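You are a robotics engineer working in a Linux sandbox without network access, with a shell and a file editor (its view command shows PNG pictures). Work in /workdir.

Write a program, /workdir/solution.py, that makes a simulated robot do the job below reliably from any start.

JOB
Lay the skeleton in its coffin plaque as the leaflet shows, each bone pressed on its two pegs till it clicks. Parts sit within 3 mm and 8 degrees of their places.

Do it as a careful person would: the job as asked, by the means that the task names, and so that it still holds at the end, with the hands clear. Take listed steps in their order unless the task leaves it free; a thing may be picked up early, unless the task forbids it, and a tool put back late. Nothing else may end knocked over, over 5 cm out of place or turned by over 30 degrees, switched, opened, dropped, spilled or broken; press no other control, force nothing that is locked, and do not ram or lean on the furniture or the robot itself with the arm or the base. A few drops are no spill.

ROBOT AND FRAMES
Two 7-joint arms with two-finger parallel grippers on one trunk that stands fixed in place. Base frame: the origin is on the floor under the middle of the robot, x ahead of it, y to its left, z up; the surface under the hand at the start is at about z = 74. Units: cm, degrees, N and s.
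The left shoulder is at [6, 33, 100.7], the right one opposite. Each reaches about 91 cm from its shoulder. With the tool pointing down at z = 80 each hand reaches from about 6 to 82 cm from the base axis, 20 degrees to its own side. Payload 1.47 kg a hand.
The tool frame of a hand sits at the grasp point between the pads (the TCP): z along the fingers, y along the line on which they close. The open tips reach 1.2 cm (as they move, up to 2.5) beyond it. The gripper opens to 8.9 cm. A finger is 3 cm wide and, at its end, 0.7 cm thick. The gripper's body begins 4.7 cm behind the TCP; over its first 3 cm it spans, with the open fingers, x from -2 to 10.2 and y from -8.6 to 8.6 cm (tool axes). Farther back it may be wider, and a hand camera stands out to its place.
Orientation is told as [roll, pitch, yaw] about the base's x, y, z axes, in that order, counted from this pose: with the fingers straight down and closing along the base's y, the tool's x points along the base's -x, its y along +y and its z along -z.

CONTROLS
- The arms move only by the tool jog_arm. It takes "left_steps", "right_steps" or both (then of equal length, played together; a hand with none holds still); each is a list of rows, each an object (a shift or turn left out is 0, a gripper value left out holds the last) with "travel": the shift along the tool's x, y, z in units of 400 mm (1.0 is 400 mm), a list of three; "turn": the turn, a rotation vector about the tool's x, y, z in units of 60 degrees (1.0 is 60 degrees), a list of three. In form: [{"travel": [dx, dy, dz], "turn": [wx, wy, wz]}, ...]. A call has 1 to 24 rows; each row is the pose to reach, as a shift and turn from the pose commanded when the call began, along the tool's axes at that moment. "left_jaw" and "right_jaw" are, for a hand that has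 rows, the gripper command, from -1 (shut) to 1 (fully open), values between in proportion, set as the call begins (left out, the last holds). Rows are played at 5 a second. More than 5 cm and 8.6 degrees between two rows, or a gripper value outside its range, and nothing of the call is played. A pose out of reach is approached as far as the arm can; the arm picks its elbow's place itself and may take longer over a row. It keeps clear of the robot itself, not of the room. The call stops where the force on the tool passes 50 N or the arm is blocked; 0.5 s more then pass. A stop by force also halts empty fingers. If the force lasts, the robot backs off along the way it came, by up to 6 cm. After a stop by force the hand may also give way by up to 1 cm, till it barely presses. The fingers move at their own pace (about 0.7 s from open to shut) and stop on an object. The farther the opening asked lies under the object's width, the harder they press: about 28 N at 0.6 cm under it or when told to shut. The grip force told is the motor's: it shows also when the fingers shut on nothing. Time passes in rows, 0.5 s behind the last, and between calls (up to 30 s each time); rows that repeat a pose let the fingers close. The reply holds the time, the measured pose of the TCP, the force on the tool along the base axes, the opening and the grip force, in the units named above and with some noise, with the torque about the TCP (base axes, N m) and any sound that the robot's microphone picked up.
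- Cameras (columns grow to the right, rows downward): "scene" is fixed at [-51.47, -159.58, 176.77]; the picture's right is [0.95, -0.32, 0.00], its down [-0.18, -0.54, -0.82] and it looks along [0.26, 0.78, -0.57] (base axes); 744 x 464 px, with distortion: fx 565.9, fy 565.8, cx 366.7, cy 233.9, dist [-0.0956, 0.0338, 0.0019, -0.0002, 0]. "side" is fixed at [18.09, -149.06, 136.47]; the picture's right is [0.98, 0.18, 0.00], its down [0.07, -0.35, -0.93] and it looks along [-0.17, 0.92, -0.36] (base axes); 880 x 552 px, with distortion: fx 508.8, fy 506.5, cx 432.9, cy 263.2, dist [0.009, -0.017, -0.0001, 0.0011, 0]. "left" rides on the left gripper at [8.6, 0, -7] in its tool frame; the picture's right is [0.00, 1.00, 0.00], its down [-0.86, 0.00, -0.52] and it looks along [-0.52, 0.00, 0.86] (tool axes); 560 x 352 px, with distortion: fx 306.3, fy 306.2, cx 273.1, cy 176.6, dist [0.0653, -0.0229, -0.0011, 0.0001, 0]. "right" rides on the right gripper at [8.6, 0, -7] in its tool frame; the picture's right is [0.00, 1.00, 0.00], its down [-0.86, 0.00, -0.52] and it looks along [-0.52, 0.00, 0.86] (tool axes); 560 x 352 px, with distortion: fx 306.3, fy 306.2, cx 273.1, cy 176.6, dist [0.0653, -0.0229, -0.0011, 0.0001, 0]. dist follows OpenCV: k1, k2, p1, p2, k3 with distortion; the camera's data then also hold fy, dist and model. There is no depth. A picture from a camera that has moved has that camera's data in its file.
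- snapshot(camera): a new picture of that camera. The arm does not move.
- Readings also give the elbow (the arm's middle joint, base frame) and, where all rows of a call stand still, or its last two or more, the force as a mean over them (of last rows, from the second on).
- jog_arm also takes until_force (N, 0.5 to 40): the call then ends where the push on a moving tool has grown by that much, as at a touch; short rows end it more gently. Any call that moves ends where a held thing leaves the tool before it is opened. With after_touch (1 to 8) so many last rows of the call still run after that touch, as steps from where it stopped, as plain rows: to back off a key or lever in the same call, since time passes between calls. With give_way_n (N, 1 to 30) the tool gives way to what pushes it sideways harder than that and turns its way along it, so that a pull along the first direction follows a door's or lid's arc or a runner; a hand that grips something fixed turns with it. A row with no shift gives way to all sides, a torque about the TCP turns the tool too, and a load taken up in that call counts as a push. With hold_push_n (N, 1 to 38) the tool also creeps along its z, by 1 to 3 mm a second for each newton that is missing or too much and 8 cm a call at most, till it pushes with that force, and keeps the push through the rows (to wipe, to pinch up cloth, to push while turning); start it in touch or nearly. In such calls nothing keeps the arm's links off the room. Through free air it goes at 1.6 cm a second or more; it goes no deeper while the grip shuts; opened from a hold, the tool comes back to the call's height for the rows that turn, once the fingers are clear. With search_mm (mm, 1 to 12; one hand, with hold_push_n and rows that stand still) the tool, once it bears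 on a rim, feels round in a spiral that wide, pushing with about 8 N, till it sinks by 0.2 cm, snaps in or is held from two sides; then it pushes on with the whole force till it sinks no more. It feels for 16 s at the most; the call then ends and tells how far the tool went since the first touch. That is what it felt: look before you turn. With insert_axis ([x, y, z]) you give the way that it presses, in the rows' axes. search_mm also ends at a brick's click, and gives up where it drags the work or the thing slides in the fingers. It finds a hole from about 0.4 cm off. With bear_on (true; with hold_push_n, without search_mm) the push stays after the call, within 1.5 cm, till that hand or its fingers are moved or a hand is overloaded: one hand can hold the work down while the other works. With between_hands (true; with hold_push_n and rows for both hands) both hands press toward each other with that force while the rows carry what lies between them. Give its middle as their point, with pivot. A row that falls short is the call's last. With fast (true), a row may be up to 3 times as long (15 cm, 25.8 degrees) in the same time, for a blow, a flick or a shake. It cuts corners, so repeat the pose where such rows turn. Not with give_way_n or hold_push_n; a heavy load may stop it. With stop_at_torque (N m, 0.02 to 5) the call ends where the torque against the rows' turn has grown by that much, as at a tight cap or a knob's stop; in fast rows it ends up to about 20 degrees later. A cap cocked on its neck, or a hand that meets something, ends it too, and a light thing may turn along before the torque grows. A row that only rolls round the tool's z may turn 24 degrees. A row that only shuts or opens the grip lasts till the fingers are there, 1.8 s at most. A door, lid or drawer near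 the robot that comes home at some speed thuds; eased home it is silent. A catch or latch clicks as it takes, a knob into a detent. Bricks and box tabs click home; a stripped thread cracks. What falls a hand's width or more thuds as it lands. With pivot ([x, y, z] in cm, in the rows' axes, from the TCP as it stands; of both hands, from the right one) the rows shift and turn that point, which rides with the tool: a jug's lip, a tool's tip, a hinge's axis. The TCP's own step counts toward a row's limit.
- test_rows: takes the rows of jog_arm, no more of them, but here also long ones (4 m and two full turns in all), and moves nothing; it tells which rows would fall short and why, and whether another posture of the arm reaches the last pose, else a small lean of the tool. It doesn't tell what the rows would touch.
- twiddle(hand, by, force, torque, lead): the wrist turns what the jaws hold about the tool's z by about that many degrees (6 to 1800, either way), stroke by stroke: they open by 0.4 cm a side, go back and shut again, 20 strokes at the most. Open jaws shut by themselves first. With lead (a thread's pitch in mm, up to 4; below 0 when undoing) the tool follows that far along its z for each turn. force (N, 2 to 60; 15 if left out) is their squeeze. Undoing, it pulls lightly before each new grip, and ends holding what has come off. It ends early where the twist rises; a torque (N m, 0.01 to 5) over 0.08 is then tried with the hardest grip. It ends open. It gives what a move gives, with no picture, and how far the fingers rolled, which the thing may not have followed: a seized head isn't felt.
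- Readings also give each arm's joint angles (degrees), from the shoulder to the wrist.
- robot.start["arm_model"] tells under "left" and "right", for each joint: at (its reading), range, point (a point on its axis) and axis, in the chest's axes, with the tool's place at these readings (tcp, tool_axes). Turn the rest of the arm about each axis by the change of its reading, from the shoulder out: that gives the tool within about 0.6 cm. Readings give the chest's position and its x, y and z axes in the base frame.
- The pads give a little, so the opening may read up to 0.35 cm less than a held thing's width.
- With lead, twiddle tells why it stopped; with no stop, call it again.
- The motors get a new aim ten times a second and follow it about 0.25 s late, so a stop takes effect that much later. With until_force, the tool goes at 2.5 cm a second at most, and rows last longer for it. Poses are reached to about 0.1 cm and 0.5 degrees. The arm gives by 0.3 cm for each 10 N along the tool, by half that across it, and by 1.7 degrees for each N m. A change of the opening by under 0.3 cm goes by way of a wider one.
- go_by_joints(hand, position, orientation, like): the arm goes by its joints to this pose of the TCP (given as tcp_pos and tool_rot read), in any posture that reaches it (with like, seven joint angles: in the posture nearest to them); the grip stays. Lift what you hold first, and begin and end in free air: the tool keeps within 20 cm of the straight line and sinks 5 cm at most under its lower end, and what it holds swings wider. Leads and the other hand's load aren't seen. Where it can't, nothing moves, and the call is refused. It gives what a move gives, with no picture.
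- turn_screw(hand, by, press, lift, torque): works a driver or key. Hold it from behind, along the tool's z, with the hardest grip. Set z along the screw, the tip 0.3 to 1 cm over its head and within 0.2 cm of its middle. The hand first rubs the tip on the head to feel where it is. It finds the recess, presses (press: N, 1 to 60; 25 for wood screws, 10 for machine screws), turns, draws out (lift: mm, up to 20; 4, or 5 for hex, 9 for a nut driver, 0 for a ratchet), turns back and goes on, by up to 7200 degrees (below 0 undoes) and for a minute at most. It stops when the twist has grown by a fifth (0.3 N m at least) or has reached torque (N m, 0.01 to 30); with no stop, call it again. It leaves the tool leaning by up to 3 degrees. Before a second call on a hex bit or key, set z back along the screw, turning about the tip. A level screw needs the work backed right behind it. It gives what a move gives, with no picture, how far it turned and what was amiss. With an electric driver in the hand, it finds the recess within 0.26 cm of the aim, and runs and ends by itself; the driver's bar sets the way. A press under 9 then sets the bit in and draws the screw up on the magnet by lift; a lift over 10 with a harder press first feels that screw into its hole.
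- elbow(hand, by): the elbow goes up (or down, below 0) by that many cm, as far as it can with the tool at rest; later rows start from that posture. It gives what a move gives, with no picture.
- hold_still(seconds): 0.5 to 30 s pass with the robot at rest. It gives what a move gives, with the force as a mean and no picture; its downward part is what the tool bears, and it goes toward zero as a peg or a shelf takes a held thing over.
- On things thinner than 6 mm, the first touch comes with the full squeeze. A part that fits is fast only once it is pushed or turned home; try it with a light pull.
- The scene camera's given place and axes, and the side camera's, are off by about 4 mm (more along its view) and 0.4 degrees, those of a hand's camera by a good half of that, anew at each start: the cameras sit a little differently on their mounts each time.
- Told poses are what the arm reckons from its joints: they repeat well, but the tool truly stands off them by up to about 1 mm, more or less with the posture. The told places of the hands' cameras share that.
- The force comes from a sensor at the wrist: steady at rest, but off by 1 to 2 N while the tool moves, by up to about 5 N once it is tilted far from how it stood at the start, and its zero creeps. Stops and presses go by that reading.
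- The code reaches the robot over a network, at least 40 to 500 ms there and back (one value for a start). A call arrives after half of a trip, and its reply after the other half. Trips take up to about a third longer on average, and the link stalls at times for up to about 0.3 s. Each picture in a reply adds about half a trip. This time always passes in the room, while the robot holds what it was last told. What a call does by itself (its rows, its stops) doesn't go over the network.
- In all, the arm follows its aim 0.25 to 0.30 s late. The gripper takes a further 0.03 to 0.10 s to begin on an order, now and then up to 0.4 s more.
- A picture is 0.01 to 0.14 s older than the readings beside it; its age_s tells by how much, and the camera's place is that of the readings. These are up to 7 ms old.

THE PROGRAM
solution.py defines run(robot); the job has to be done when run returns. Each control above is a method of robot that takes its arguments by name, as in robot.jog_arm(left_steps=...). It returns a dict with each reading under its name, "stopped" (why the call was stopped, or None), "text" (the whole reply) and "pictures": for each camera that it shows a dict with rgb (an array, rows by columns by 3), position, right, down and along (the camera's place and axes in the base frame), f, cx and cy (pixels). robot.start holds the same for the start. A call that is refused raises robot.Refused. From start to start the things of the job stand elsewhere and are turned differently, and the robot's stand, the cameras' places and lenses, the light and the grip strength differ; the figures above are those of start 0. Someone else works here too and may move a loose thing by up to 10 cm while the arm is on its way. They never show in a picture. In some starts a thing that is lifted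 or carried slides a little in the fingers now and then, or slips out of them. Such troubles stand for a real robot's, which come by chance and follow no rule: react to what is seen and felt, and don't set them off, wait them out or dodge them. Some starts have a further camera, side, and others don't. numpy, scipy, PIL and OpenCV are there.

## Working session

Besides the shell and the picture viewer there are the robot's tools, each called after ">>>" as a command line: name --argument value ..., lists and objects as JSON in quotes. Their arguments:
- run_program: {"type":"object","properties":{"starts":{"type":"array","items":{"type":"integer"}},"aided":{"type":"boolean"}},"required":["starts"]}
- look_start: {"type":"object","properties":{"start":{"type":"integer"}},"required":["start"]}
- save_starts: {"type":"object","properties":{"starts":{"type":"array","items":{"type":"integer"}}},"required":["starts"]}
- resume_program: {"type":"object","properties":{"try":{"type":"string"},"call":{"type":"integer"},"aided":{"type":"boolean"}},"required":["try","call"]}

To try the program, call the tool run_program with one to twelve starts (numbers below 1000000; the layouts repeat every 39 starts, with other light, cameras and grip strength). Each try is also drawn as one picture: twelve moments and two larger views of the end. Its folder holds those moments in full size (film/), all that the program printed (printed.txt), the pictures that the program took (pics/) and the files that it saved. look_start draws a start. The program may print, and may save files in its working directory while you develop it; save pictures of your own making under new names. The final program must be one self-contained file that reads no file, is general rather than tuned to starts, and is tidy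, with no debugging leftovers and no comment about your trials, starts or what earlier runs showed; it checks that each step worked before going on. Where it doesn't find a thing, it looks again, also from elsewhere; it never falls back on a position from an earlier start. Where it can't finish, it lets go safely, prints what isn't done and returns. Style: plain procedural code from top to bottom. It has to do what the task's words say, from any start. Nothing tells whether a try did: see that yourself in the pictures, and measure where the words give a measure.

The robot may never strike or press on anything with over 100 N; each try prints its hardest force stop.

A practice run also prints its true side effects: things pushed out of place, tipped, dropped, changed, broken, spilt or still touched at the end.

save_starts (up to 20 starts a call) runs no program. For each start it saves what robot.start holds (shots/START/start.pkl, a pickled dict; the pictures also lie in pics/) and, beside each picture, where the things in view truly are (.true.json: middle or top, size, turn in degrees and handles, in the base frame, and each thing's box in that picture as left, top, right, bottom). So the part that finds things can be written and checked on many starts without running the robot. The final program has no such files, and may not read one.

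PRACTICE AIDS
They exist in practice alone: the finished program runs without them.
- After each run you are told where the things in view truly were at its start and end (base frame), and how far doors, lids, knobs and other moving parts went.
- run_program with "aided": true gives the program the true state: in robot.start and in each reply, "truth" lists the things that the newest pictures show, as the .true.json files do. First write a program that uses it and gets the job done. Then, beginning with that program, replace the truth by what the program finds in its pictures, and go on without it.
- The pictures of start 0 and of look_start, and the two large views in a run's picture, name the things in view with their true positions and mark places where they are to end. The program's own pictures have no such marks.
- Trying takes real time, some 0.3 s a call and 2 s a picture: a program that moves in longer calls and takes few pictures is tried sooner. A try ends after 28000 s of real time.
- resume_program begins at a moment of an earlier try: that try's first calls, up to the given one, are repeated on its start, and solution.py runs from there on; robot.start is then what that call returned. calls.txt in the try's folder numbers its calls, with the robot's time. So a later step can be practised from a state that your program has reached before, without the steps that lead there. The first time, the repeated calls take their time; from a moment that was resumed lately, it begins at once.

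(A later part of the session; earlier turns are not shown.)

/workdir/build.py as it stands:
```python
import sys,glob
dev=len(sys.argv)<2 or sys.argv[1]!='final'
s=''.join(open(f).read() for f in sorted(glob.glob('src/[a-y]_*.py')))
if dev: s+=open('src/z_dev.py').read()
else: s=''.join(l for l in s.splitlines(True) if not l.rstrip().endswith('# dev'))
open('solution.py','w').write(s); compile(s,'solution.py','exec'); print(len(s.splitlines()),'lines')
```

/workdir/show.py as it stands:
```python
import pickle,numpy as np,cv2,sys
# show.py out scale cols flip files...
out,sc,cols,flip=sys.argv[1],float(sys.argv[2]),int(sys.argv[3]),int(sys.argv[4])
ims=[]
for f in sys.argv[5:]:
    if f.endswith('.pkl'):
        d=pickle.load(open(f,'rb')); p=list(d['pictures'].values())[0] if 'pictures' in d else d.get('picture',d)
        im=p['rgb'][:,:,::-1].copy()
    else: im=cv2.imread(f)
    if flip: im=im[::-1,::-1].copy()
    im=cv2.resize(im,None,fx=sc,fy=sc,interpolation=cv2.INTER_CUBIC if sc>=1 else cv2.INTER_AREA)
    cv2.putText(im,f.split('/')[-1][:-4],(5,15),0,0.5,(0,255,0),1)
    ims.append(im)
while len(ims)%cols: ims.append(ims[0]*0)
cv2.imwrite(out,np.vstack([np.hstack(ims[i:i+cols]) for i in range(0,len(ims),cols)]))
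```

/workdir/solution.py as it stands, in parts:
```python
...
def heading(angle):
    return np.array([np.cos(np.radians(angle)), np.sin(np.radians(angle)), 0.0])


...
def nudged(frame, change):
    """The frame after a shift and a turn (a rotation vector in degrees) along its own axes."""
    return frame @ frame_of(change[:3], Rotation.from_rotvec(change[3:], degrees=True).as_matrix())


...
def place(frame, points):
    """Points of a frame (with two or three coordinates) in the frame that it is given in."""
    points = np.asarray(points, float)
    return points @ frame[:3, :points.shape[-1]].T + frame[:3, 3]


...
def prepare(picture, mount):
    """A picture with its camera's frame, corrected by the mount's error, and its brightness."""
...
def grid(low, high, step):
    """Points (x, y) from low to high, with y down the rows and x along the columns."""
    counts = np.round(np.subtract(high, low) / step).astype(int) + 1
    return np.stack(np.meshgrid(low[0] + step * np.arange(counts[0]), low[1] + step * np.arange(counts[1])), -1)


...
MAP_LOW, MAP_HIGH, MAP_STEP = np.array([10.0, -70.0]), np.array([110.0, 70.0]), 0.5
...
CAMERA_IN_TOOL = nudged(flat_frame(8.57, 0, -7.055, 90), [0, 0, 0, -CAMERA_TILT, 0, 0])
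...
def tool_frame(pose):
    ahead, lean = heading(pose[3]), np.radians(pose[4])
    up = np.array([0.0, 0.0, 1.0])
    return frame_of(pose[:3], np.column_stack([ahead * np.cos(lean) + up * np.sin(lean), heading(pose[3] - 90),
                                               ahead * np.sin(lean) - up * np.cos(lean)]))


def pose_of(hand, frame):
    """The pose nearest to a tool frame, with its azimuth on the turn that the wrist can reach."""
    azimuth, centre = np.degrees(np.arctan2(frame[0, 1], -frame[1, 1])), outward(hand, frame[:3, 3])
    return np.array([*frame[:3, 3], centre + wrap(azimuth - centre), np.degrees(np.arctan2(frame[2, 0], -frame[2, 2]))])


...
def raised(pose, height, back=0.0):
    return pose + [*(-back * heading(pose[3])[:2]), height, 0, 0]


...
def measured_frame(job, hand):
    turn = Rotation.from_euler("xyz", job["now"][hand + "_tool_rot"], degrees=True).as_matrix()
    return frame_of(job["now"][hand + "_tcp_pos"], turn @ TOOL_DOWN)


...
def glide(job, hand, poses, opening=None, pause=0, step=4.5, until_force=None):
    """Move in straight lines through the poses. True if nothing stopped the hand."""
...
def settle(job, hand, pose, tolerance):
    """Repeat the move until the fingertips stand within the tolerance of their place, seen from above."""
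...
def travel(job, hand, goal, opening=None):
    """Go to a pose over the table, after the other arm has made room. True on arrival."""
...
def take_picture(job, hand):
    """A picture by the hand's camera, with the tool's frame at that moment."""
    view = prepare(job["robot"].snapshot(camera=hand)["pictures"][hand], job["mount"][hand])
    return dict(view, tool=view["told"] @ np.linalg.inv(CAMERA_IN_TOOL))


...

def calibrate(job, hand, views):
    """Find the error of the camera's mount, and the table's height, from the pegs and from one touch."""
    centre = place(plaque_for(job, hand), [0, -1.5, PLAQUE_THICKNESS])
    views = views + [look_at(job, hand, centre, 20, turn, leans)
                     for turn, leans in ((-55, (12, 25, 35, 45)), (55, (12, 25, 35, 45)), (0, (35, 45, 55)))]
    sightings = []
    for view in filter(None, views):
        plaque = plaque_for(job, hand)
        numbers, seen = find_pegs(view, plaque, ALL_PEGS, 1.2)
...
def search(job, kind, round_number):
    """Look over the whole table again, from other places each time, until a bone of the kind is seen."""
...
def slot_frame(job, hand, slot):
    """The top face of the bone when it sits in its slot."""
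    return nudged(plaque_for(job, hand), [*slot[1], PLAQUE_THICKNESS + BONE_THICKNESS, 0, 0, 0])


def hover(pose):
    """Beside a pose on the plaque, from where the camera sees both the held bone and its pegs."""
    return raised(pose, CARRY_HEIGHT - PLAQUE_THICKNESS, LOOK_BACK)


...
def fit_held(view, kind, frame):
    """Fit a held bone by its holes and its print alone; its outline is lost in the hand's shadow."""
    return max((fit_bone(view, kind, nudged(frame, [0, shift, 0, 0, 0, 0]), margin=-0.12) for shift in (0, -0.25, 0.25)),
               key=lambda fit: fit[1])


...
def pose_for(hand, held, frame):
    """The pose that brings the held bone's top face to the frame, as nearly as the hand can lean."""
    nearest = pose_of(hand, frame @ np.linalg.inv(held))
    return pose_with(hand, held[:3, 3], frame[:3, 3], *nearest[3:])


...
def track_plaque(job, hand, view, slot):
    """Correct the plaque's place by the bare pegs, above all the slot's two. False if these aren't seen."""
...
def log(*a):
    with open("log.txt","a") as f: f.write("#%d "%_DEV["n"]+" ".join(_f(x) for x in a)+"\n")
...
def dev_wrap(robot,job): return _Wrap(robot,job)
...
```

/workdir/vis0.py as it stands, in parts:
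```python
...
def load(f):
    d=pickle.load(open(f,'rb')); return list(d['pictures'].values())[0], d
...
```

```bash
cd /workdir; f=runs/011_start8/log.txt; awk -F'[# ]' '$2>=120 && $2<=300' $f | grep -v NOTE | cut -c1-210
```

```text
#120 pressed [-0.0, 0.01, -0.04, 0.04, 0.07] [-0.20,0.60,0.90] snap 4.20
#122 PLAN pelvis hand=right turn=0 lean=10 slot=[pelvis,[0,1.29]] cost=4.45 flip=0 [71.26, -8.54] t 247.00
#126 close look pelvis 0.88 [71.26, -8.63] -149.23 was [71.26, -8.54]
#128 touch True 73.94
#131 gripped pelvis like 0.85 moved [0.01, -0.07] -0.02 w 5.40 true [[0.06,-0.04,0.11,0,0]]
#134 hover pelvis like 0.92 moved [0.0, 0.01] 0.06 w 5.40 true [[0.13,0.07,0.01,0,0]]
#134 pegs 16 [0.02, 0.03] 0.05 [65.48, 5.28] -89.44
#138 pressed [-0.1, 0.08, 0.5, 0.16, 0.12] [-0.90,-0.20,-0.20]  5.40
#141 hover pelvis like 0.91 moved [0.0, -0.0] 0.00 w 5.40 true [[0.10,0.09,0.08,0,0]]
#141 pegs 18 [0.01, 0.04] 0.06 [65.49, 5.28] -89.45
#143 pressed [0.04, 0.03, 0.68, 0.07, -0.08] [-0.20,0.00,0.50]  5.40
#146 hover pelvis like 0.90 moved [-0.0, 0.0] -0.02 w 5.40 true [[0.07,0.11,0.08,0,1]]
#146 pegs 17 [0.01, 0.04] 0.05 [65.5, 5.3] -89.45
#148 pressed [0.07, 0.0, 0.69, -0.06, -0.08] [-0.30,-0.40,0.30]  5.40
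#151 hover pelvis like 0.92 moved [0.0, -0.0] 0.01 w 5.40 true [[0.13,0.06,0.04,0,0]]
#151 pegs 17 [0.01, 0.05] 0.06 [65.51, 5.28] -89.47
#153 pressed [0.09, 0.05, 0.68, -0.03, 0.02] [-0.40,-0.20,0.40]  5.40
#159 PLAN pelvis hand=right turn=0 lean=10 slot=[pelvis,[0,1.29]] cost=2.53 flip=0 [44.0, -4.0] t 306.60
#161 close look pelvis 0.93 [44.16, -4.03] -89.39 was [44.0, -4.0]
#163 touch True 73.97
#166 gripped pelvis like 0.94 moved [0.01, -0.07] 0.16 w 5.40 true [[0.10,0.06,0.08,-1,0]]
#169 hover pelvis like 0.92 moved [0.0, 0.0] -0.09 w 5.40 true [[0.12,0.14,0.11,0,0]]
#169 pegs 18 [0.02, 0.04] 0.06 [65.49, 5.28] -89.45
#172 pressed [-0.11, 0.04, -0.13, 0.09, -0.06] [-1.20,0.10,0.30] snap 5.40
#174 PLAN thigh hand=right turn=180 lean=10 slot=[thigh,[1.90,-2.80]] cost=1.64 flip=-180 [46.01, 4.46] t 328.60
#176 close look thigh 0.88 [46.05, 4.27] 108.00 was [46.01, 4.46]
#178 touch True 73.97
#181 gripped thigh like 0.86 moved [-0.01, 0.04] -0.17 w 1.44 true [[0.07,0.10,0.08,0,1]]
#184 hover thigh like 0.87 moved [-0.0, -0.0] 0.05 w 1.44 true [[0.10,0.10,0.06,0,1]]
#184 pegs 13 [0.03, 0.05] 0.05 [65.56, 5.3] -89.55
#186 pressed [0.08, -0.01, 0.66, 0.12, 0.15] [-0.40,0.60,0.70]  1.44
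#189 hover thigh like 0.86 moved [0.0, -0.01] 0.02 w 1.40 true [[0.12,0.07,0.09,0,1]]
#189 pegs 13 [0.03, 0.04] 0.05 [65.55, 5.31] -89.57
#191 pressed [-0.09, 0.06, -0.12, 0.08, 0.05] [-1.40,-0.10,-0.60] snap 1.40
#193 PLAN thigh hand=right turn=180 lean=10 slot=[thigh,[-1.90,-2.80]] cost=2.44 flip=-180 [55.85, -16.29] t 356.00
#195 close look thigh 0.87 [55.83, -16.39] 113.69 was [55.85, -16.29]
#197 touch True 73.96
#200 gripped thigh like 0.90 moved [-0.02, 0.1] 0.16 w 1.40 true [[0.14,0.18,0.09,0,2]]
#203 hover thigh like 0.91 moved [0.0, -0.0] -0.03 w 1.40 true [[0.14,0.10,0.18,0,2]]
#203 pegs 10 [0.04, 0.02] 0.05 [65.78, 5.67] -89.20
#205 pressed [0.08, 0.07, 0.63, 0.22, 0.01] [-0.30,0.20,0.70]  1.40
#208 hover thigh like 0.89 moved [0.0, 0.0] -0.06 w 1.36 true [[0.17,0.15,0.14,0,2]]
#208 pegs 11 [0.02, 0.03] 0.05 [65.78, 5.65] -89.30
#210 pressed [0.12, 0.04, 0.62, -0.16, 0.11] [-0.50,-0.10,0.60]  1.36
#213 hover thigh like 0.90 moved [0.0, -0.0] 0.03 w 1.36 true [[0.13,0.16,0.14,0,2]]
#213 pegs 11 [0.03, 0.03] 0.05 [65.77, 5.65] -89.28
#216 pressed [-0.0, 0.07, 0.61, -0.15, -0.29] [0.10,0.10,0.00]  1.36
#219 hover thigh like 0.90 moved [-0.0, -0.0] 0.01 w 1.36 true [[0.11,0.11,0.17,0,2]]
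#219 pegs 11 [0.02, 0.03] 0.04 [65.77, 5.66] -89.29
#226 pressed [0.1, 0.0, 0.61, 0.1, 0.11] [-0.30,0.20,1.20]  1.36
#232 PLAN thigh hand=right turn=180 lean=10 slot=[thigh,[-1.90,-2.80]] cost=2.01 flip=-180 [44.0, 0.0] t 408.70
#234 close look: not there thigh [44.0, 0.0, 75.17] [[thigh,0.88]]
#234 PLAN thigh hand=right turn=180 lean=10 slot=[thigh,[-1.90,-2.80]] cost=1.88 flip=-180 [44.85, 1.58] t 409.90
#236 close look thigh 0.88 [44.82, 1.57] 152.44 was [44.85, 1.58]
#238 touch True 73.97
#241 gripped thigh like 0.82 moved [-0.01, 0.04] 0.19 w 1.36 true [[0.01,0.12,0.08,0,0]]
#244 hover thigh like 0.91 moved [-0.0, -0.01] -0.06 w 1.36 true [[0.14,0.13,0.06,0,0]]
#244 pegs 11 [0.03, 0.03] 0.05 [65.75, 5.68] -89.26
#246 pressed [-0.1, 0.04, -0.07, 0.07, -0.13] [-1.30,0.60,-1.00] snap 1.36
#248 PLAN shin hand=right turn=180 lean=10 slot=[shin,[-1.90,-7.70]] cost=1.04 flip=-180 [59.35, 17.66] t 432.60
#250 close look shin 0.91 [59.39, 17.49] 88.04 was [59.35, 17.66]
#252 touch True 73.92
#255 gripped shin like 0.91 moved [-0.01, 0.07] -0.10 w 1.84 true [[0.07,0.07,0.13,0,0]]
#258 hover shin like 0.91 moved [-0.0, 0.0] 0.16 w 1.84 true [[0.08,0.04,0.11,-1,0]]
#258 pegs 7 [0.03, 0.03] 0.03 [65.84, 5.66] -89.26
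#260 pressed [0.11, 0.1, 0.63, 0.17, 0.12] [-0.50,0.20,0.00]  1.84
#263 hover shin like 0.91 moved [0.0, -0.0] -0.04 w 1.84 true [[0.05,0.10,0.02,0,0]]
#263 pegs 7 [0.03, 0.04] 0.03 [65.84, 5.66] -89.28
#265 pressed [0.09, 0.04, 0.66, -0.0, 0.02] [0.00,0.20,0.30]  1.84
#268 hover shin like 0.91 moved [0.0, -0.0] 0.04 w 1.84 true [[0.06,0.13,0.07,0,0]]
#268 pegs 7 [0.03, 0.02] 0.03 [65.84, 5.65] -89.31
#270 pressed [0.06, 0.07, 0.67, -0.18, 0.22] [-0.40,0.30,0.00]  1.84
#273 hover shin like 0.91 moved [-0.0, 0.0] -0.03 w 1.84 true [[0.14,0.09,0.12,0,0]]
#273 pegs 7 [0.04, 0.03] 0.04 [65.84, 5.65] -89.30
#275 pressed [-0.04, 0.05, -0.11, 0.28, -0.08] [0.50,0.80,-1.80] snap 1.84
#277 PLAN shin hand=right turn=0 lean=10 slot=[shin,[1.90,-7.70]] cost=2.10 flip=0 [62.57, -16.75] t 473.60
#279 close look shin 0.90 [62.59, -16.87] 0.87 was [62.57, -16.75]
#281 touch True 73.94
#284 gripped shin like 0.83 moved [-0.02, -0.1] 1.10 w 1.84 true [[-0.02,0.17,0.11,0,1]]
#287 hover shin like 0.89 moved [0.0, 0.01] 0.08 w 1.84 true [[0.09,0.08,0.06,0,1]]
#287 pegs 5 [0.03, 0.03] 0.03 [65.93, 5.65] -89.31
#289 pressed [-0.1, 0.06, -0.15, 0.23, -0.16] [-2.90,0.40,0.20] snap 1.84
#291 PLAN foot hand=left turn=0 lean=10 slot=[foot,[-1.90,-11.50]] cost=5.75 flip=0 [66.93, 31.61] t 496.40
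#295 close look foot 0.95 [66.93, 31.57] -97.71 was [66.93, 31.61]
#297 touch True 74.01
#300 gripped foot like 0.88 moved [-0.02, -0.01] 0.01 w 2.00 true [[0.07,-0.11,0.04,0,1]]
```

```bash
cd /workdir; f=runs/011_start33/log.txt; awk -F'[# ]' '($2>=76 && $2<=90) || ($2>=127 && $2<=300)' $f | grep -v NOTE | cut -c1-210
```

```text
#76 hover skull like 0.87 moved [0.0, 0.0] -0.04 w 4.21 true [[-0.04,0.04,-0.06,0,0]]
#76 pegs 4 [0.0, 0.01] 0.03 [56.28, 13.49] 176.47
#78 pressed [-0.04, 0.04, 0.0, 0.12, -0.08] [0.20,-0.20,0.20] snap 4.21
#80 PLAN pelvis hand=right turn=180 lean=10 slot=[pelvis,[0,1.29]] cost=6.24 flip=0 [69.56, -11.04] t 201.10
#83 close look: not there pelvis [69.56, -11.04, 75.16] []
#85 PLAN pelvis hand=right turn=180 lean=10 slot=[pelvis,[0,1.29]] cost=6.22 flip=0 [69.54, -11.06] t 213.80
#87 close look: not there pelvis [69.54, -11.06, 75.16] []
#89 PLAN pelvis hand=right turn=180 lean=10 slot=[pelvis,[0,1.29]] cost=6.25 flip=0 [69.53, -11.04] t 228.30
#127 close look: not there pelvis [69.53, -11.06, 75.16] []
#129 PLAN thigh hand=left turn=180 lean=10 slot=[thigh,[-1.90,-2.80]] cost=4.79 flip=-180 [66.1, 32.62] t 369.70
#133 close look thigh 0.94 [66.14, 32.56] 40.36 was [66.1, 32.62]
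#135 touch True 73.98
#138 gripped thigh like 0.92 moved [-0.02, 0.06] 0.40 w 1.36 true [[0.14,-0.07,0.07,0,1]]
#141 hover thigh like 0.91 moved [0.0, -0.0] -0.00 w 1.36 true [[0.06,-0.10,-0.00,0,1]]
#141 pegs 13 [0.01, 0.02] 0.03 [56.18, 13.54] 176.55
#143 pressed [0.08, -0.01, 0.81, 0.11, -0.14] [-0.40,0.20,0.20]  1.36
#146 hover thigh like 0.91 moved [0.0, 0.0] -0.00 w 1.36 true [[0.11,-0.14,0.01,-1,1]]
#146 pegs 13 [0.01, 0.02] 0.03 [56.21, 13.51] 176.60
#148 pressed [0.12, 0.01, 0.82, -0.12, -0.04] [-0.40,-0.10,0.60]  1.36
#151 hover thigh like 0.91 moved [-0.01, -0.01] 0.10 w 1.36 true [[0.11,-0.19,0.03,-1,1]]
#151 pegs 13 [0.01, 0.02] 0.04 [56.2, 13.55] 176.54
#153 pressed [0.1, 0.02, 0.82, 0.22, 0.06] [-0.10,0.60,0.60]  1.36
#156 hover thigh like 0.91 moved [-0.0, -0.0] 0.02 w 1.36 true [[0.13,-0.10,0.05,0,1]]
#156 pegs 13 [0.01, 0.02] 0.03 [56.18, 13.53] 176.57
#160 pressed [-0.01, 0.14, 0.03, -0.15, -0.34] [1.60,1.00,-0.40] snap 1.36
#162 PLAN thigh hand=right turn=270 lean=40 slot=None cost=53.09 [78.41, -16.05] t 423.60
#166 close look thigh 0.89 [78.39, -16.04] 28.76 was [78.41, -16.05]
#168 touch True 74.00
#171 gripped thigh like 0.87 moved [0.05, 0.03] -0.41 w 4.99 true [[-0.05,-0.04,0.05,0,0]]
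#177 PLAN thigh hand=right turn=180 lean=10 slot=[thigh,[1.90,-2.80]] cost=2.04 flip=0 [42.0, 0.0] t 452.30
#179 close look thigh 0.88 [42.09, -0.03] 86.80 was [42.0, 0.0]
#181 touch True 74.03
#184 gripped thigh like 0.91 moved [-0.02, -0.09] 1.05 w 1.36 true [[0.03,0.02,0.02,0,1]]
#187 hover thigh like 0.79 moved [0.01, 0.01] -0.26 w 1.36 true [[0.01,0.05,-0.03,0,1]]
#187 pegs 16 [0.0, 0.02] 0.03 [56.22, 13.41] 176.34
#189 pressed [-0.0, -0.03, -0.01, -0.15, 0.13] [-0.80,-0.40,-0.30] snap 1.36
#191 PLAN shin hand=right turn=0 lean=10 slot=[shin,[1.90,-7.70]] cost=2.17 flip=180 [33.99, 14.38] t 477.30
#193 close look shin 0.89 [34.12, 14.41] 19.75 was [33.99, 14.38]
#195 touch True 74.02
#198 gripped shin like 0.90 moved [-0.03, -0.07] 1.11 w 1.83 true [[-0.03,0.06,0.03,0,1]]
#201 hover shin like 0.89 moved [-0.0, 0.0] 0.06 w 1.83 true [[0.02,0.02,-0.02,-1,0]]
#201 pegs 14 [0.01, 0.01] 0.02 [56.31, 13.51] 179.54
#204 pressed [-0.03, 0.03, -0.02, 0.14, -0.05] [-0.80,0.40,1.10] snap 1.83
#206 PLAN shin hand=left turn=180 lean=10 slot=[shin,[-1.90,-7.70]] cost=4.40 flip=-180 [48.79, 31.98] t 500.10
#210 close look shin 0.88 [48.84, 31.9] 160.70 was [48.79, 31.98]
#212 touch True 74.01
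#215 gripped shin like 0.92 moved [-0.03, 0.01] 0.26 w 1.83 true [[0.04,0.12,0.04,-1,0]]
#219 hover shin like 0.91 moved [-0.01, -0.01] 0.01 w 1.83 true [[0.05,-0.09,0.01,-1,1]]
#219 pegs 4 [0.02, 0.02] 0.02 [56.26, 13.6] 179.61
#221 pressed [-0.01, 0.13, 0.08, -0.07, 0.07] [-0.10,1.30,-0.70] snap 1.83
#223 PLAN foot hand=left turn=180 lean=10 slot=[foot,[-1.90,-11.50]] cost=10.88 flip=0 [59.76, 31.02] t 534.00
#225 close look foot 0.94 [59.79, 31.01] 68.07 was [59.76, 31.02]
#227 touch True 73.99
#230 gripped foot like 0.91 moved [-0.03, 0.08] -0.28 w 1.99 true [[0.17,0.02,0.06,0,0]]
#233 hover foot like 0.96 moved [0.0, 0.01] -0.03 w 1.99 true [[0.01,0.11,0.06,0,0]]
#233 pegs 5 [0.01, 0.01] 0.02 [56.28, 13.5] 179.62
#235 pressed [0.03, -0.08, 0.02, -0.09, -0.06] [-0.30,-0.50,1.20]  1.99
#238 hover foot like 0.51 moved [0.0, 0.2] -0.46 w 1.99 true [[0.03,0.37,0.42,0,18]]
#238 pegs 5 [0.0, 0.01] 0.02 [56.28, 13.5] 179.75
#240 pressed [0.04, -0.03, 0.12, 0.03, -0.26] [-0.40,-0.10,-0.60]  1.99
#243 hover foot like 0.44 moved [0.18, -0.35] -10.05 w 1.99 true [[0.19,0.17,0.76,9,36]]
#243 pegs 5 [0.01, 0.01] 0.02 [56.27, 13.49] 179.78
#246 pressed [0.02, 0.13, 0.01, -0.02, 0.34] [-2.40,2.00,1.80]  1.99
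#249 hover foot like 0.33 moved [-0.14, -0.06] 9.67 w 1.99 true [[0.02,0.12,0.69,0,37]]
#249 pegs 7 [0.01, 0.01] 0.02 [56.27, 13.43] 179.61
#251 pressed [0.04, 0.16, 0.0, 0.0, 0.24] [0.60,1.60,0.90]  1.99
#257 PLAN foot hand=left turn=0 lean=10 slot=[foot,[1.90,-11.50]] cost=3.42 flip=0 [44.0, 0.0] t 591.20
#260 close look foot 0.96 [43.95, 0.03] -179.37 was [44.0, 0.0]
#262 touch True 74.03
#265 gripped foot like 0.83 moved [0.03, -0.01] 0.64 w 1.99 true [[0.04,-0.13,0.02,0,0]]
#268 hover foot like 0.86 moved [0.0, 0.01] -0.10 w 1.99 true [[0.08,-0.08,-0.04,0,1]]
#268 pegs 4 [0.01, 0.01] 0.01 [56.21, 13.28] 179.65
#271 pressed [0.0, -0.05, 0.87, -0.3, 0.16] [-0.40,-0.20,0.10]  1.99
#274 hover foot like 0.87 moved [0.0, -0.01] -0.08 w 1.99 true [[0.14,-0.10,0.00,0,0]]
#274 pegs 4 [0.02, 0.01] 0.02 [56.17, 13.25] 179.72
#276 pressed [0.07, -0.02, 0.86, -0.11, -0.04] [-0.20,0.00,0.80]  1.99
#279 hover foot like 0.86 moved [0.0, -0.03] -0.17 w 1.99 true [[0.09,-0.06,0.03,0,1]]
#279 pegs 4 [0.01, 0.01] 0.02 [56.2, 13.25] 179.83
#281 pressed [0.09, -0.01, 0.87, 0.14, 0.26] [0.00,0.30,0.70]  1.99
#284 hover foot like 0.87 moved [0.0, 0.0] -0.00 w 1.99 true [[0.12,-0.12,-0.06,0,1]]
#284 pegs 4 [0.01, 0.01] 0.02 [56.19, 13.26] 179.81
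#286 pressed [0.08, 0.04, 0.87, 0.05, 0.26] [0.00,-0.20,0.90]  1.99
#292 PLAN foot hand=left turn=0 lean=10 slot=[foot,[1.90,-11.50]] cost=3.31 flip=0 [42.0, 0.0] t 645.90
#294 close look foot 0.95 [42.0, -0.19] -179.96 was [42.0, 0.0]
#296 touch True 74.01
#299 gripped foot like 0.79 moved [0.02, -0.04] 0.39 w 1.99 true [[0.07,-0.15,0.04,0,0]]
```

```bash
cd /workdir; python3 - <<'E'
import pickle
d=pickle.load(open('runs/011_start8/v0203.pkl','rb'))
for t in d['truth'][:4]: print(t)
print(d['now'].keys())
E
sed -n '/^199 /,/^212 /p' runs/011_start8/trace.txt | cut -c1-220; ls runs/011_start8 | head -20
```

```text
{'name': 'coffin plaque', 'centre': [65.8, 5.8, 75.0], 'size': [17.4, 28.0, 2.0], 'yaw': -89.0, 'tilt': 0, 'foot_top_z': [74.0, 76.0]}
{'name': 'flat skeleton ribcage', 'centre': [71.3, 5.8, 75.8], 'size': [4.8, 5.2, 1.1], 'yaw': -90.0, 'tilt': 0, 'foot_top_z': [75.2, 76.3]}
{'name': 'flat skeleton skull', 'centre': [76.4, 5.9, 75.8], 'size': [4.2, 4.4, 1.1], 'yaw': -89.0, 'tilt': 0, 'foot_top_z': [75.2, 76.3]}
{'name': 'flat skeleton pelvis', 'centre': [67.1, 5.8, 75.8], 'size': [5.4, 2.7, 1.1], 'yaw': -89.0, 'tilt': 0, 'foot_top_z': [75.2, 76.3]}
dict_keys(['stopped', 'text', 'time', 'left_tcp_pos', 'left_tool_rot', 'left_force', 'left_mean force', 'left_moment', 'left_gripper_width', 'left_grip_force', 'left_joint angles', 'left_elbow', 'right_tcp_pos', 'right_tool_rot', 'right_force', 'right_mean force', 'right_moment', 'right_gripper_width', 'right_grip_force', 'right_joint angles', 'right_elbow', "right joints allow a turn about the tool's z of", 'chest position', 'chest axes'])
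199 jog_arm t=365.7 r [55.52, -16.54, 76.94] [-0.1, 10.0, -156.0] w=1.4 F=[0.0, 0.3, 0.0] q=[-20, 30, 37, 124, -37, 26, 20]  
201 jog_arm t=366.8 r [55.51, -16.49, 80.11] [-0.1, 9.9, -156.5] w=1.4 F=[0.0, 0.0, -0.1] q=[-24, 26, 42, 124, -32, 29, 17]  
202 jog_arm t=368.9 r [58.09, 7.16, 80.27] [0.2, 10.4, -179.6] w=1.4 F=[0.0, 0.0, -0.5] q=[17, 46, 29, 86, -36, 50, 60]  
204 jog_arm t=370.9 r [62.77, 7.58, 79.47] [0.0, 10.0, -179.6] w=1.4 F=[-0.3, 0.3, -0.3] q=[19, 54, 28, 71, -35, 54, 55]  
205 jog_arm t=373.7 r [62.85, 7.62, 78.87] [0.0, 10.0, -179.1] w=1.4 F=[-0.3, 0.2, 0.7] q=[20, 55, 27, 71, -35, 54, 54] stopped in row 11 (right hand): the force on the tool changed by as much as was asked; the commanded
206 jog_arm t=374.4 r [62.62, 7.49, 80.07] [-0.2, 9.7, -179.6] w=1.4 F=[-0.3, 0.4, -0.2] q=[19, 54, 28, 72, -34, 54, 54]  
207 jog_arm t=375.6 r [58.27, 7.52, 80.3] [0.1, 10.1, -179.0] w=1.36 F=[-0.2, 0.5, -0.4] q=[18, 46, 28, 85, -35, 50, 59]  
209 jog_arm t=377.6 r [62.79, 7.52, 79.48] [0.0, 10.2, -179.5] w=1.36 F=[-0.4, 0.2, 0.1] q=[20, 54, 26, 72, -34, 54, 54]  
210 jog_arm t=380.3 r [62.89, 7.57, 78.86] [0.1, 10.1, -179.5] w=1.36 F=[-0.5, -0.1, 0.6] q=[20, 55, 26, 71, -34, 53, 54] stopped in row 11 (right hand): the force on the tool changed by as much as was asked; the command
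211 jog_arm t=381.1 r [62.6, 7.45, 80.13] [-0.1, 9.6, -179.5] w=1.36 F=[0.0, 0.1, -0.8] q=[20, 53, 27, 72, -33, 54, 54]  
212 jog_arm t=382.5 r [58.3, 7.52, 80.31] [0.1, 10.1, -179.0] w=1.36 F=[0.1, 0.4, -0.5] q=[19, 46, 27, 85, -34, 49, 58]  
calls.txt
film
film.png
h0053.pkl
h0078.pkl
h0081.pkl
h0099.pkl
h0114.pkl
h0117.pkl
h0131.pkl
h0134.pkl
h0141.pkl
h0146.pkl
h0151.pkl
h0166.pkl
h0169.pkl
h0181.pkl
h0184.pkl
h0189.pkl
h0200.pkl
```

```bash
cd /workdir; python3 show.py v/a.png 1.2 3 1 runs/011_start33/v0083.pkl runs/011_start33/v0085.pkl runs/011_start33/v0233.pkl runs/011_start33/v0238.pkl runs/011_start33/v0243.pkl runs/011_start33/v0268.pkl
```

```text
(no output)
```

View /workdir/v/a.png

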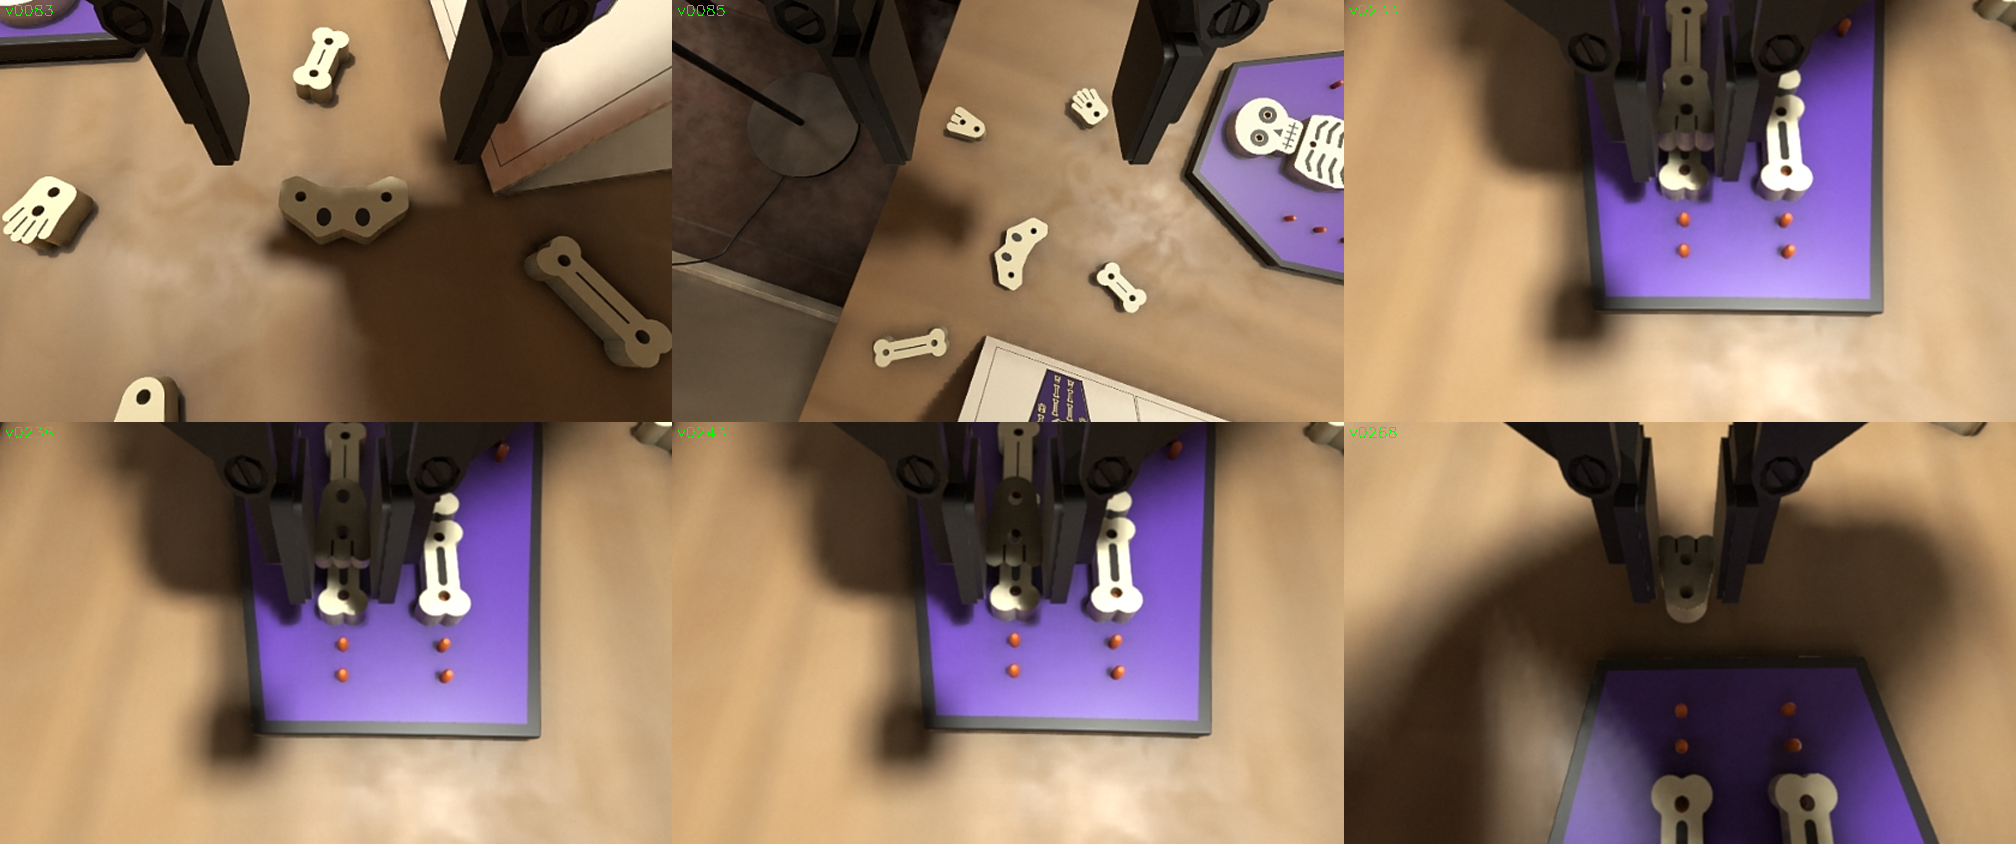

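```bash
cd /workdir; cat > exp.py <<'E'
# exp.py try call body.py : dev build + a driver that restores the job from the v-pkl of that call
import sys,pickle,subprocess,numpy as np,glob,os
t,call,body=sys.argv[1],int(sys.argv[2]),sys.argv[3]
subprocess.run(['python3','build.py'])
vs=sorted(glob.glob(f'runs/{t}/v*.pkl')); mount={}
for f in vs:
    n=int(f[-8:-4])
    if n>call: break
    d=pickle.load(open(f,'rb')); mount[d['hand']]=d['mount'].tolist(); last=d
for f in vs:
    e=pickle.load(open(f,'rb'))
    if not np.any(mount.get(e['hand'],0)) and np.any(e['mount']): mount[e['hand']]=e['mount'].tolist()
    if all(np.any(m) for m in mount.values()): break
hs=[f for f in sorted(glob.glob(f'runs/{t}/h*.pkl')) if int(f[-8:-4])<=call]
h=pickle.load(open(hs[-1],'rb')) if hs else dict(kind=None,frame=np.eye(4))
s=f'''

def restore(robot):
    job = new_job(robot) if "new_job" in globals() else {{"robot": robot, "now": robot.start, "heard": "", "working": None, "obstacles": np.zeros(grid(MAP_LOW, MAP_HIGH, MAP_STEP).shape[:2]), "bones": [], "setbacks": []}}
    job["robot"]=dev_wrap(robot,job)
    job["mount"]={{k:np.array(v) for k,v in {mount!r}.items()}}; job["table"]={ {k:float(v) for k,v in last['table'].items()}!r}
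    job["plaque"]=np.array({last['plaque'].tolist()!r}); job["seated"]={last['seated']!r}; job["working"]={last['hand']!r}
    job["now"]=job["robot"].hold_still(seconds=0.5)
    return job,{last['hand']!r},{h['kind']!r},np.array({h['frame'].tolist()!r})
'''
open('solution.py','a').write(s+open(body).read())
E
cat > e1.py <<'E'
def run(robot):
    job,hand,kind,frame=restore(robot)
    slot=("thigh",(-1.9,-2.8)); flip=[0,0,0,0,0,-180]
    held=np.linalg.inv(measured_frame(job,hand))@frame
    def aim():
        nonlocal held
        pose=pose_for(hand,held,nudged(slot_frame(job,hand,slot),flip))
        travel(job,hand,hover(pose))
        view=take_picture(job,hand); tool=view["tool"]
        frame,likeness=fit_held(view,kind,tool@held); held=np.linalg.inv(tool)@frame
        track_plaque(job,hand,view,slot)
        return pose_for(hand,held,nudged(slot_frame(job,hand,slot),flip))
    def tip(p): return place(measured_frame(job,hand),held[:3,3])-place(tool_frame(p),held[:3,3])
    pose=aim()
    glide(job,hand,[raised(pose,3.0),raised(pose,2.5)],pause=2); print("arrive",tip(pose).round(2))
    for i in range(3): glide(job,hand,[raised(pose,2.5)],pause=1); print("settle",tip(pose).round(2))
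    for h in (2.2,1.9,1.6,1.3): glide(job,hand,[raised(pose,h)],step=0.15); print("down",tip(pose).round(2))
    job["now"]=job["robot"].hold_still(seconds=1); print("still",tip(pose).round(2))
    glide(job,hand,[raised(pose,3.0)]); print("up",tip(pose).round(2))
    glide(job,hand,[raised(pose,2.5)],pause=2); print("arrive",tip(pose).round(2))
    glide(job,hand,[raised(pose,1.3)],step=0.15,until_force=8); print("down",tip(pose).round(2))
    for dx,dy in [(0,0),(-.1,0),(-.2,0),(-.3,0),(-.4,0),(.1,0),(-.15,.1),(-.15,.2),(-.15,-.1),(-.15,-.2)]:
        pose=aim(); p=pose+[dx,dy,0,0,0]
        glide(job,hand,[raised(p,1.8),raised(p,1.3)],pause=2); settle(job,hand,raised(p,1.3),0.04)
        glide(job,hand,[raised(p,1.0)],step=0.15); a=tip(pose)
        t=not glide(job,hand,[raised(p,0.25)],step=0.06,until_force=2.5)
        print((dx,dy),"before",a.round(2),"touch",t,tip(pose).round(2),job["now"][hand+"_force"],job["now"].get("heard"),job["plaque"][:2,3].round(2))
        if "snap" in job["heard"]: break
        glide(job,hand,[raised(p,2.0)])
E
python3 exp.py 011_start8 203 e1.py; grep -n "^203\|^202" runs/011_start8/calls.txt | cut -c1-200
```

```text
1182 lines
202:202 368.9 s jog_arm
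203:203 369.0 s snapshot
```

>>> resume_program --try "011_start8" --call 203 --aided true

```text
start 8: the program ran to its end; ended at 483 s after 91 calls; force stops 0; side effects: bone thigh is still touched; picture: runs/012_start8/film.png
truly, at the start (base frame, cm): coffin plaque middle [65.4, 5.4, 75.0], turned -89.0 degrees; flat skeleton ribcage middle [75.6, -21.0, 74.5], turned 142.0 degrees; flat skeleton skull middle [60.3, -27.5, 74.5], turned -8.0 degrees; flat skeleton pelvis middle [71.3, -8.6, 74.5], turned -149.0 degrees; thigh bone middle [46.0, 4.4, 74.5], turned 108.0 degrees; thigh bone middle [55.8, -16.3, 74.5], turned 114.0 degrees; shin bone middle [59.4, 17.6, 74.5], turned -92.0 degrees; shin bone middle [62.6, -16.8, 74.5], turned 1.0 degrees; flat skeleton foot middle [67.0, 31.5, 74.5], turned -98.0 degrees; flat skeleton foot middle [74.5, -14.2, 74.5], turned 1.0 degrees; upper arm bone middle [53.3, 28.2, 74.5], turned 94.0 degrees; upper arm bone middle [36.2, -13.4, 74.5], turned -131.0 degrees; forearm bone middle [71.2, 18.3, 74.5], turned -149.0 degrees; forearm bone middle [49.7, -9.7, 74.5], turned -24.0 degrees; flat skeleton hand middle [63.3, -10.0, 74.5], turned 49.0 degrees; flat skeleton hand middle [56.7, -8.3, 74.5], turned -118.0 degrees
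truly, at the end (base frame, cm): coffin plaque middle [65.7, 5.6, 75.0], turned -89.0 degrees; flat skeleton ribcage middle [71.2, 5.7, 75.8], turned -89.0 degrees; flat skeleton skull middle [76.3, 5.8, 75.8], turned -89.0 degrees; flat skeleton pelvis middle [67.0, 5.7, 75.8], turned -89.0 degrees; thigh bone middle [62.9, 3.7, 75.8], turned 91.0 degrees; thigh bone middle [62.9, 7.3, 77.9], turned 91.0 degrees; shin bone middle [59.4, 17.6, 74.5], turned -92.0 degrees; shin bone middle [62.6, -16.8, 74.5], turned 1.0 degrees; flat skeleton foot middle [67.0, 31.5, 74.5], turned -98.0 degrees; flat skeleton foot middle [74.5, -14.2, 74.5], turned 1.0 degrees; upper arm bone middle [53.3, 28.2, 74.5], turned 94.0 degrees; upper arm bone middle [36.2, -13.4, 74.5], turned -131.0 degrees; forearm bone middle [71.2, 18.3, 74.5], turned -149.0 degrees; forearm bone middle [49.7, -9.7, 74.5], turned -24.0 degrees; flat skeleton hand middle [63.3, -10.0, 74.5], turned 49.0 degrees; flat skeleton hand middle [56.7, -8.3, 74.5], turned -118.0 degrees
arrive [-0.05 -0.05  2.54]
settle [-0.01  0.05  2.43]
settle [-0.06 -0.04  2.55]
settle [0.11 0.04 2.45]
down [0.   0.01 2.18]
down [ 0.02 -0.02  1.93]
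down [-0.05  0.01  1.57]
down [ 0.04 -0.01  1.36]
still [0.02 0.   1.35]
up [-0.04 -0.07  2.92]
arrive [-0.02  0.01  2.58]
down [0.04 0.04 1.31]
(0, 0) before [0.02 0.01 1.08] touch True [ 0.02 -0.01  0.58] [0.4, 0.3, 0.4] None [65.75  5.67]
(-0.1, 0) before [-0.09 -0.04  0.97] touch False [-0.18  0.04  0.23] [-2.3, 0.2, -0.4] None [65.75  5.66]
(-0.2, 0) before [-0.18  0.04  0.95] touch False [-0.21  0.01  0.32] [-0.8, 0.3, -0.4] None [65.79  5.67]
(-0.3, 0) before [-0.36 -0.06  0.93] touch False [-0.21  0.02  0.3 ] [-0.3, -0.1, -0.4] None [65.77  5.69]
(-0.4, 0) before [-0.45 -0.    0.98] touch False [-0.27 -0.03  0.23] [1.0, 0.1, -0.2] None [65.77  5.68]
(0.1, 0) before [0.15 0.06 1.06] touch True [ 0.12 -0.01  0.57] [0.0, 0.4, 0.1] None [65.68  5.64]
(-0.15, 0.1) before [-0.22  0.1   1.02] touch True [-0.17  0.06  0.44] [-0.8, -0.9, 0.1] None [65.66  5.65]
(-0.15, 0.2) before [-0.16  0.18  1.03] touch True [-0.16  0.2   0.63] [-0.4, 0.2, 0.3] None [65.65  5.65]
(-0.15, -0.1) before [-0.11 -0.08  1.07] touch False [-0.22 -0.04  0.18] [-1.3, 2.1, -0.7] None [65.7   5.64]
(-0.15, -0.2) before [-0.16 -0.22  1.07] touch True [-0.16 -0.22  0.6 ] [-0.3, 0.2, 0.1] None [65.69  5.56]
```

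```bash
cd /workdir; python3 build.py; cp solution.py sol_lib.py; cat > an1.py <<'E'
import re,glob,pickle,numpy as np,sys,json
from sol_lib import *
rows=[]
for d in sorted(glob.glob('runs/011_*')):
    L=open(d+'/log.txt').read().splitlines(); ev=[]; cur={}; cal={}
    for l in L:
        n=int(l.split()[0][1:]); w=l.split()
        nums=lambda s:[float(x) for x in re.findall(r'-?\d+\.?\d*',s)]
        if w[1]=='calibrate': cal[w[2]]=(nums(l.split('] [')[1])[8],float(l.split('felt')[1].split()[0]))
        if w[1]=='PLAN': cur=dict(kind=l.split('PLAN ')[1].split(' hand=')[0],hand=re.search(r'hand=(\w+)',l)[1],turn=int(re.search(r'turn=(-?\d+)',l)[1]),lean=int(re.search(r'lean=(\d+)',l)[1]),fails=0)
        if w[1:3]==['close','look']: cur['close']=n
        if w[1]=='touch': cur['touch']=float(w[3])
        if w[1]=='gripped': cur['grip']=n; cur['moved']=nums(l.split('moved')[1])[:2]
        if w[1]=='hover': cur['hover']=n
        if w[1]=='pegs' and w[2]!='not': cur['plq']=nums(l)[-3:]; cur.setdefault('plq0',cur['plq'])
        if w[1]=='pressed':
            if 'snap' in l: cur['off']=nums(l.split('pressed')[1])[:3]; ev.append(dict(cur))
            else: cur['fails']+=1
    for a,b in zip(ev,ev[1:]+[None]):
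        v=pickle.load(open(d+'/v%04d.pkl'%a['hover'],'rb')); view=prepare(v['picture'],v['mount']); tool=view['told']@np.linalg.inv(CAMERA_IN_TOOL)
        az=pose_of(a['hand'],tool)[3]; ah=heading(az)[:2]; sd=heading(az+90)[:2]
        same=b and b['hand']==a['hand']
        dp=np.subtract(b['plq0'][:2],a['plq'][:2]) if same else np.zeros(2)
        if np.linalg.norm(dp)>0.6: same=False; dp*=0
        g=np.array(a['off'][:2])-dp
        m=a['moved'][1]*np.cos(np.radians(a['turn']))
        rows.append(dict(d=d[9:],**a,ga=g@ah,gs=g@sd,same=bool(same),m=m,az=az,cal=cal[a['hand']],oa=np.array(a['off'][:2])@ah))
        print(d[9:],a['hand'][0],'%-9s'%a['kind'],'t%3d l%2d az%4.0f f%d'%(a['turn'],a['lean'],az,a['fails']),'gt %5.2f %5.2f'%(g@ah,g@sd),'*' if same else ' ','off %5.2f z %5.2f'%(np.array(a['off'][:2])@ah,a['off'][2]),'moved %5.2f'%m,'touch-cal %5.2f'%(a['touch']-cal[a['hand']][0]))
pickle.dump(rows,open('an1.pkl','wb'))
R=[r for r in rows if r['same']]
ga=np.array([r['ga'] for r in R]); m=np.array([r['m'] for r in R]); tc=np.array([r['touch']-r['cal'][0] for r in R]); gs=np.array([r['gs'] for r in R])
print('n',len(R),'ga',ga.mean(),ga.std(),'gs',gs.mean(),gs.std())
for name,X in (('m',[m]),('tc',[tc]),('both',[m,tc])):
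    A=np.column_stack(X+[np.ones(len(m))]); c=np.linalg.lstsq(A,ga,rcond=None)[0]; print(name,c.round(2),(ga-A@c).std())
E
python3 an1.py | awk 'NR<=75 || /^(n|m|tc|both) /'
```

```text
1182 linesTraceback (most recent call last):
  File "/workdir/an1.py", line 7, in <module>
    n=int(l.split()[0][1:]); w=l.split()
ValueError: invalid literal for int() with base 10: 'eft_tcp_pos:'
```

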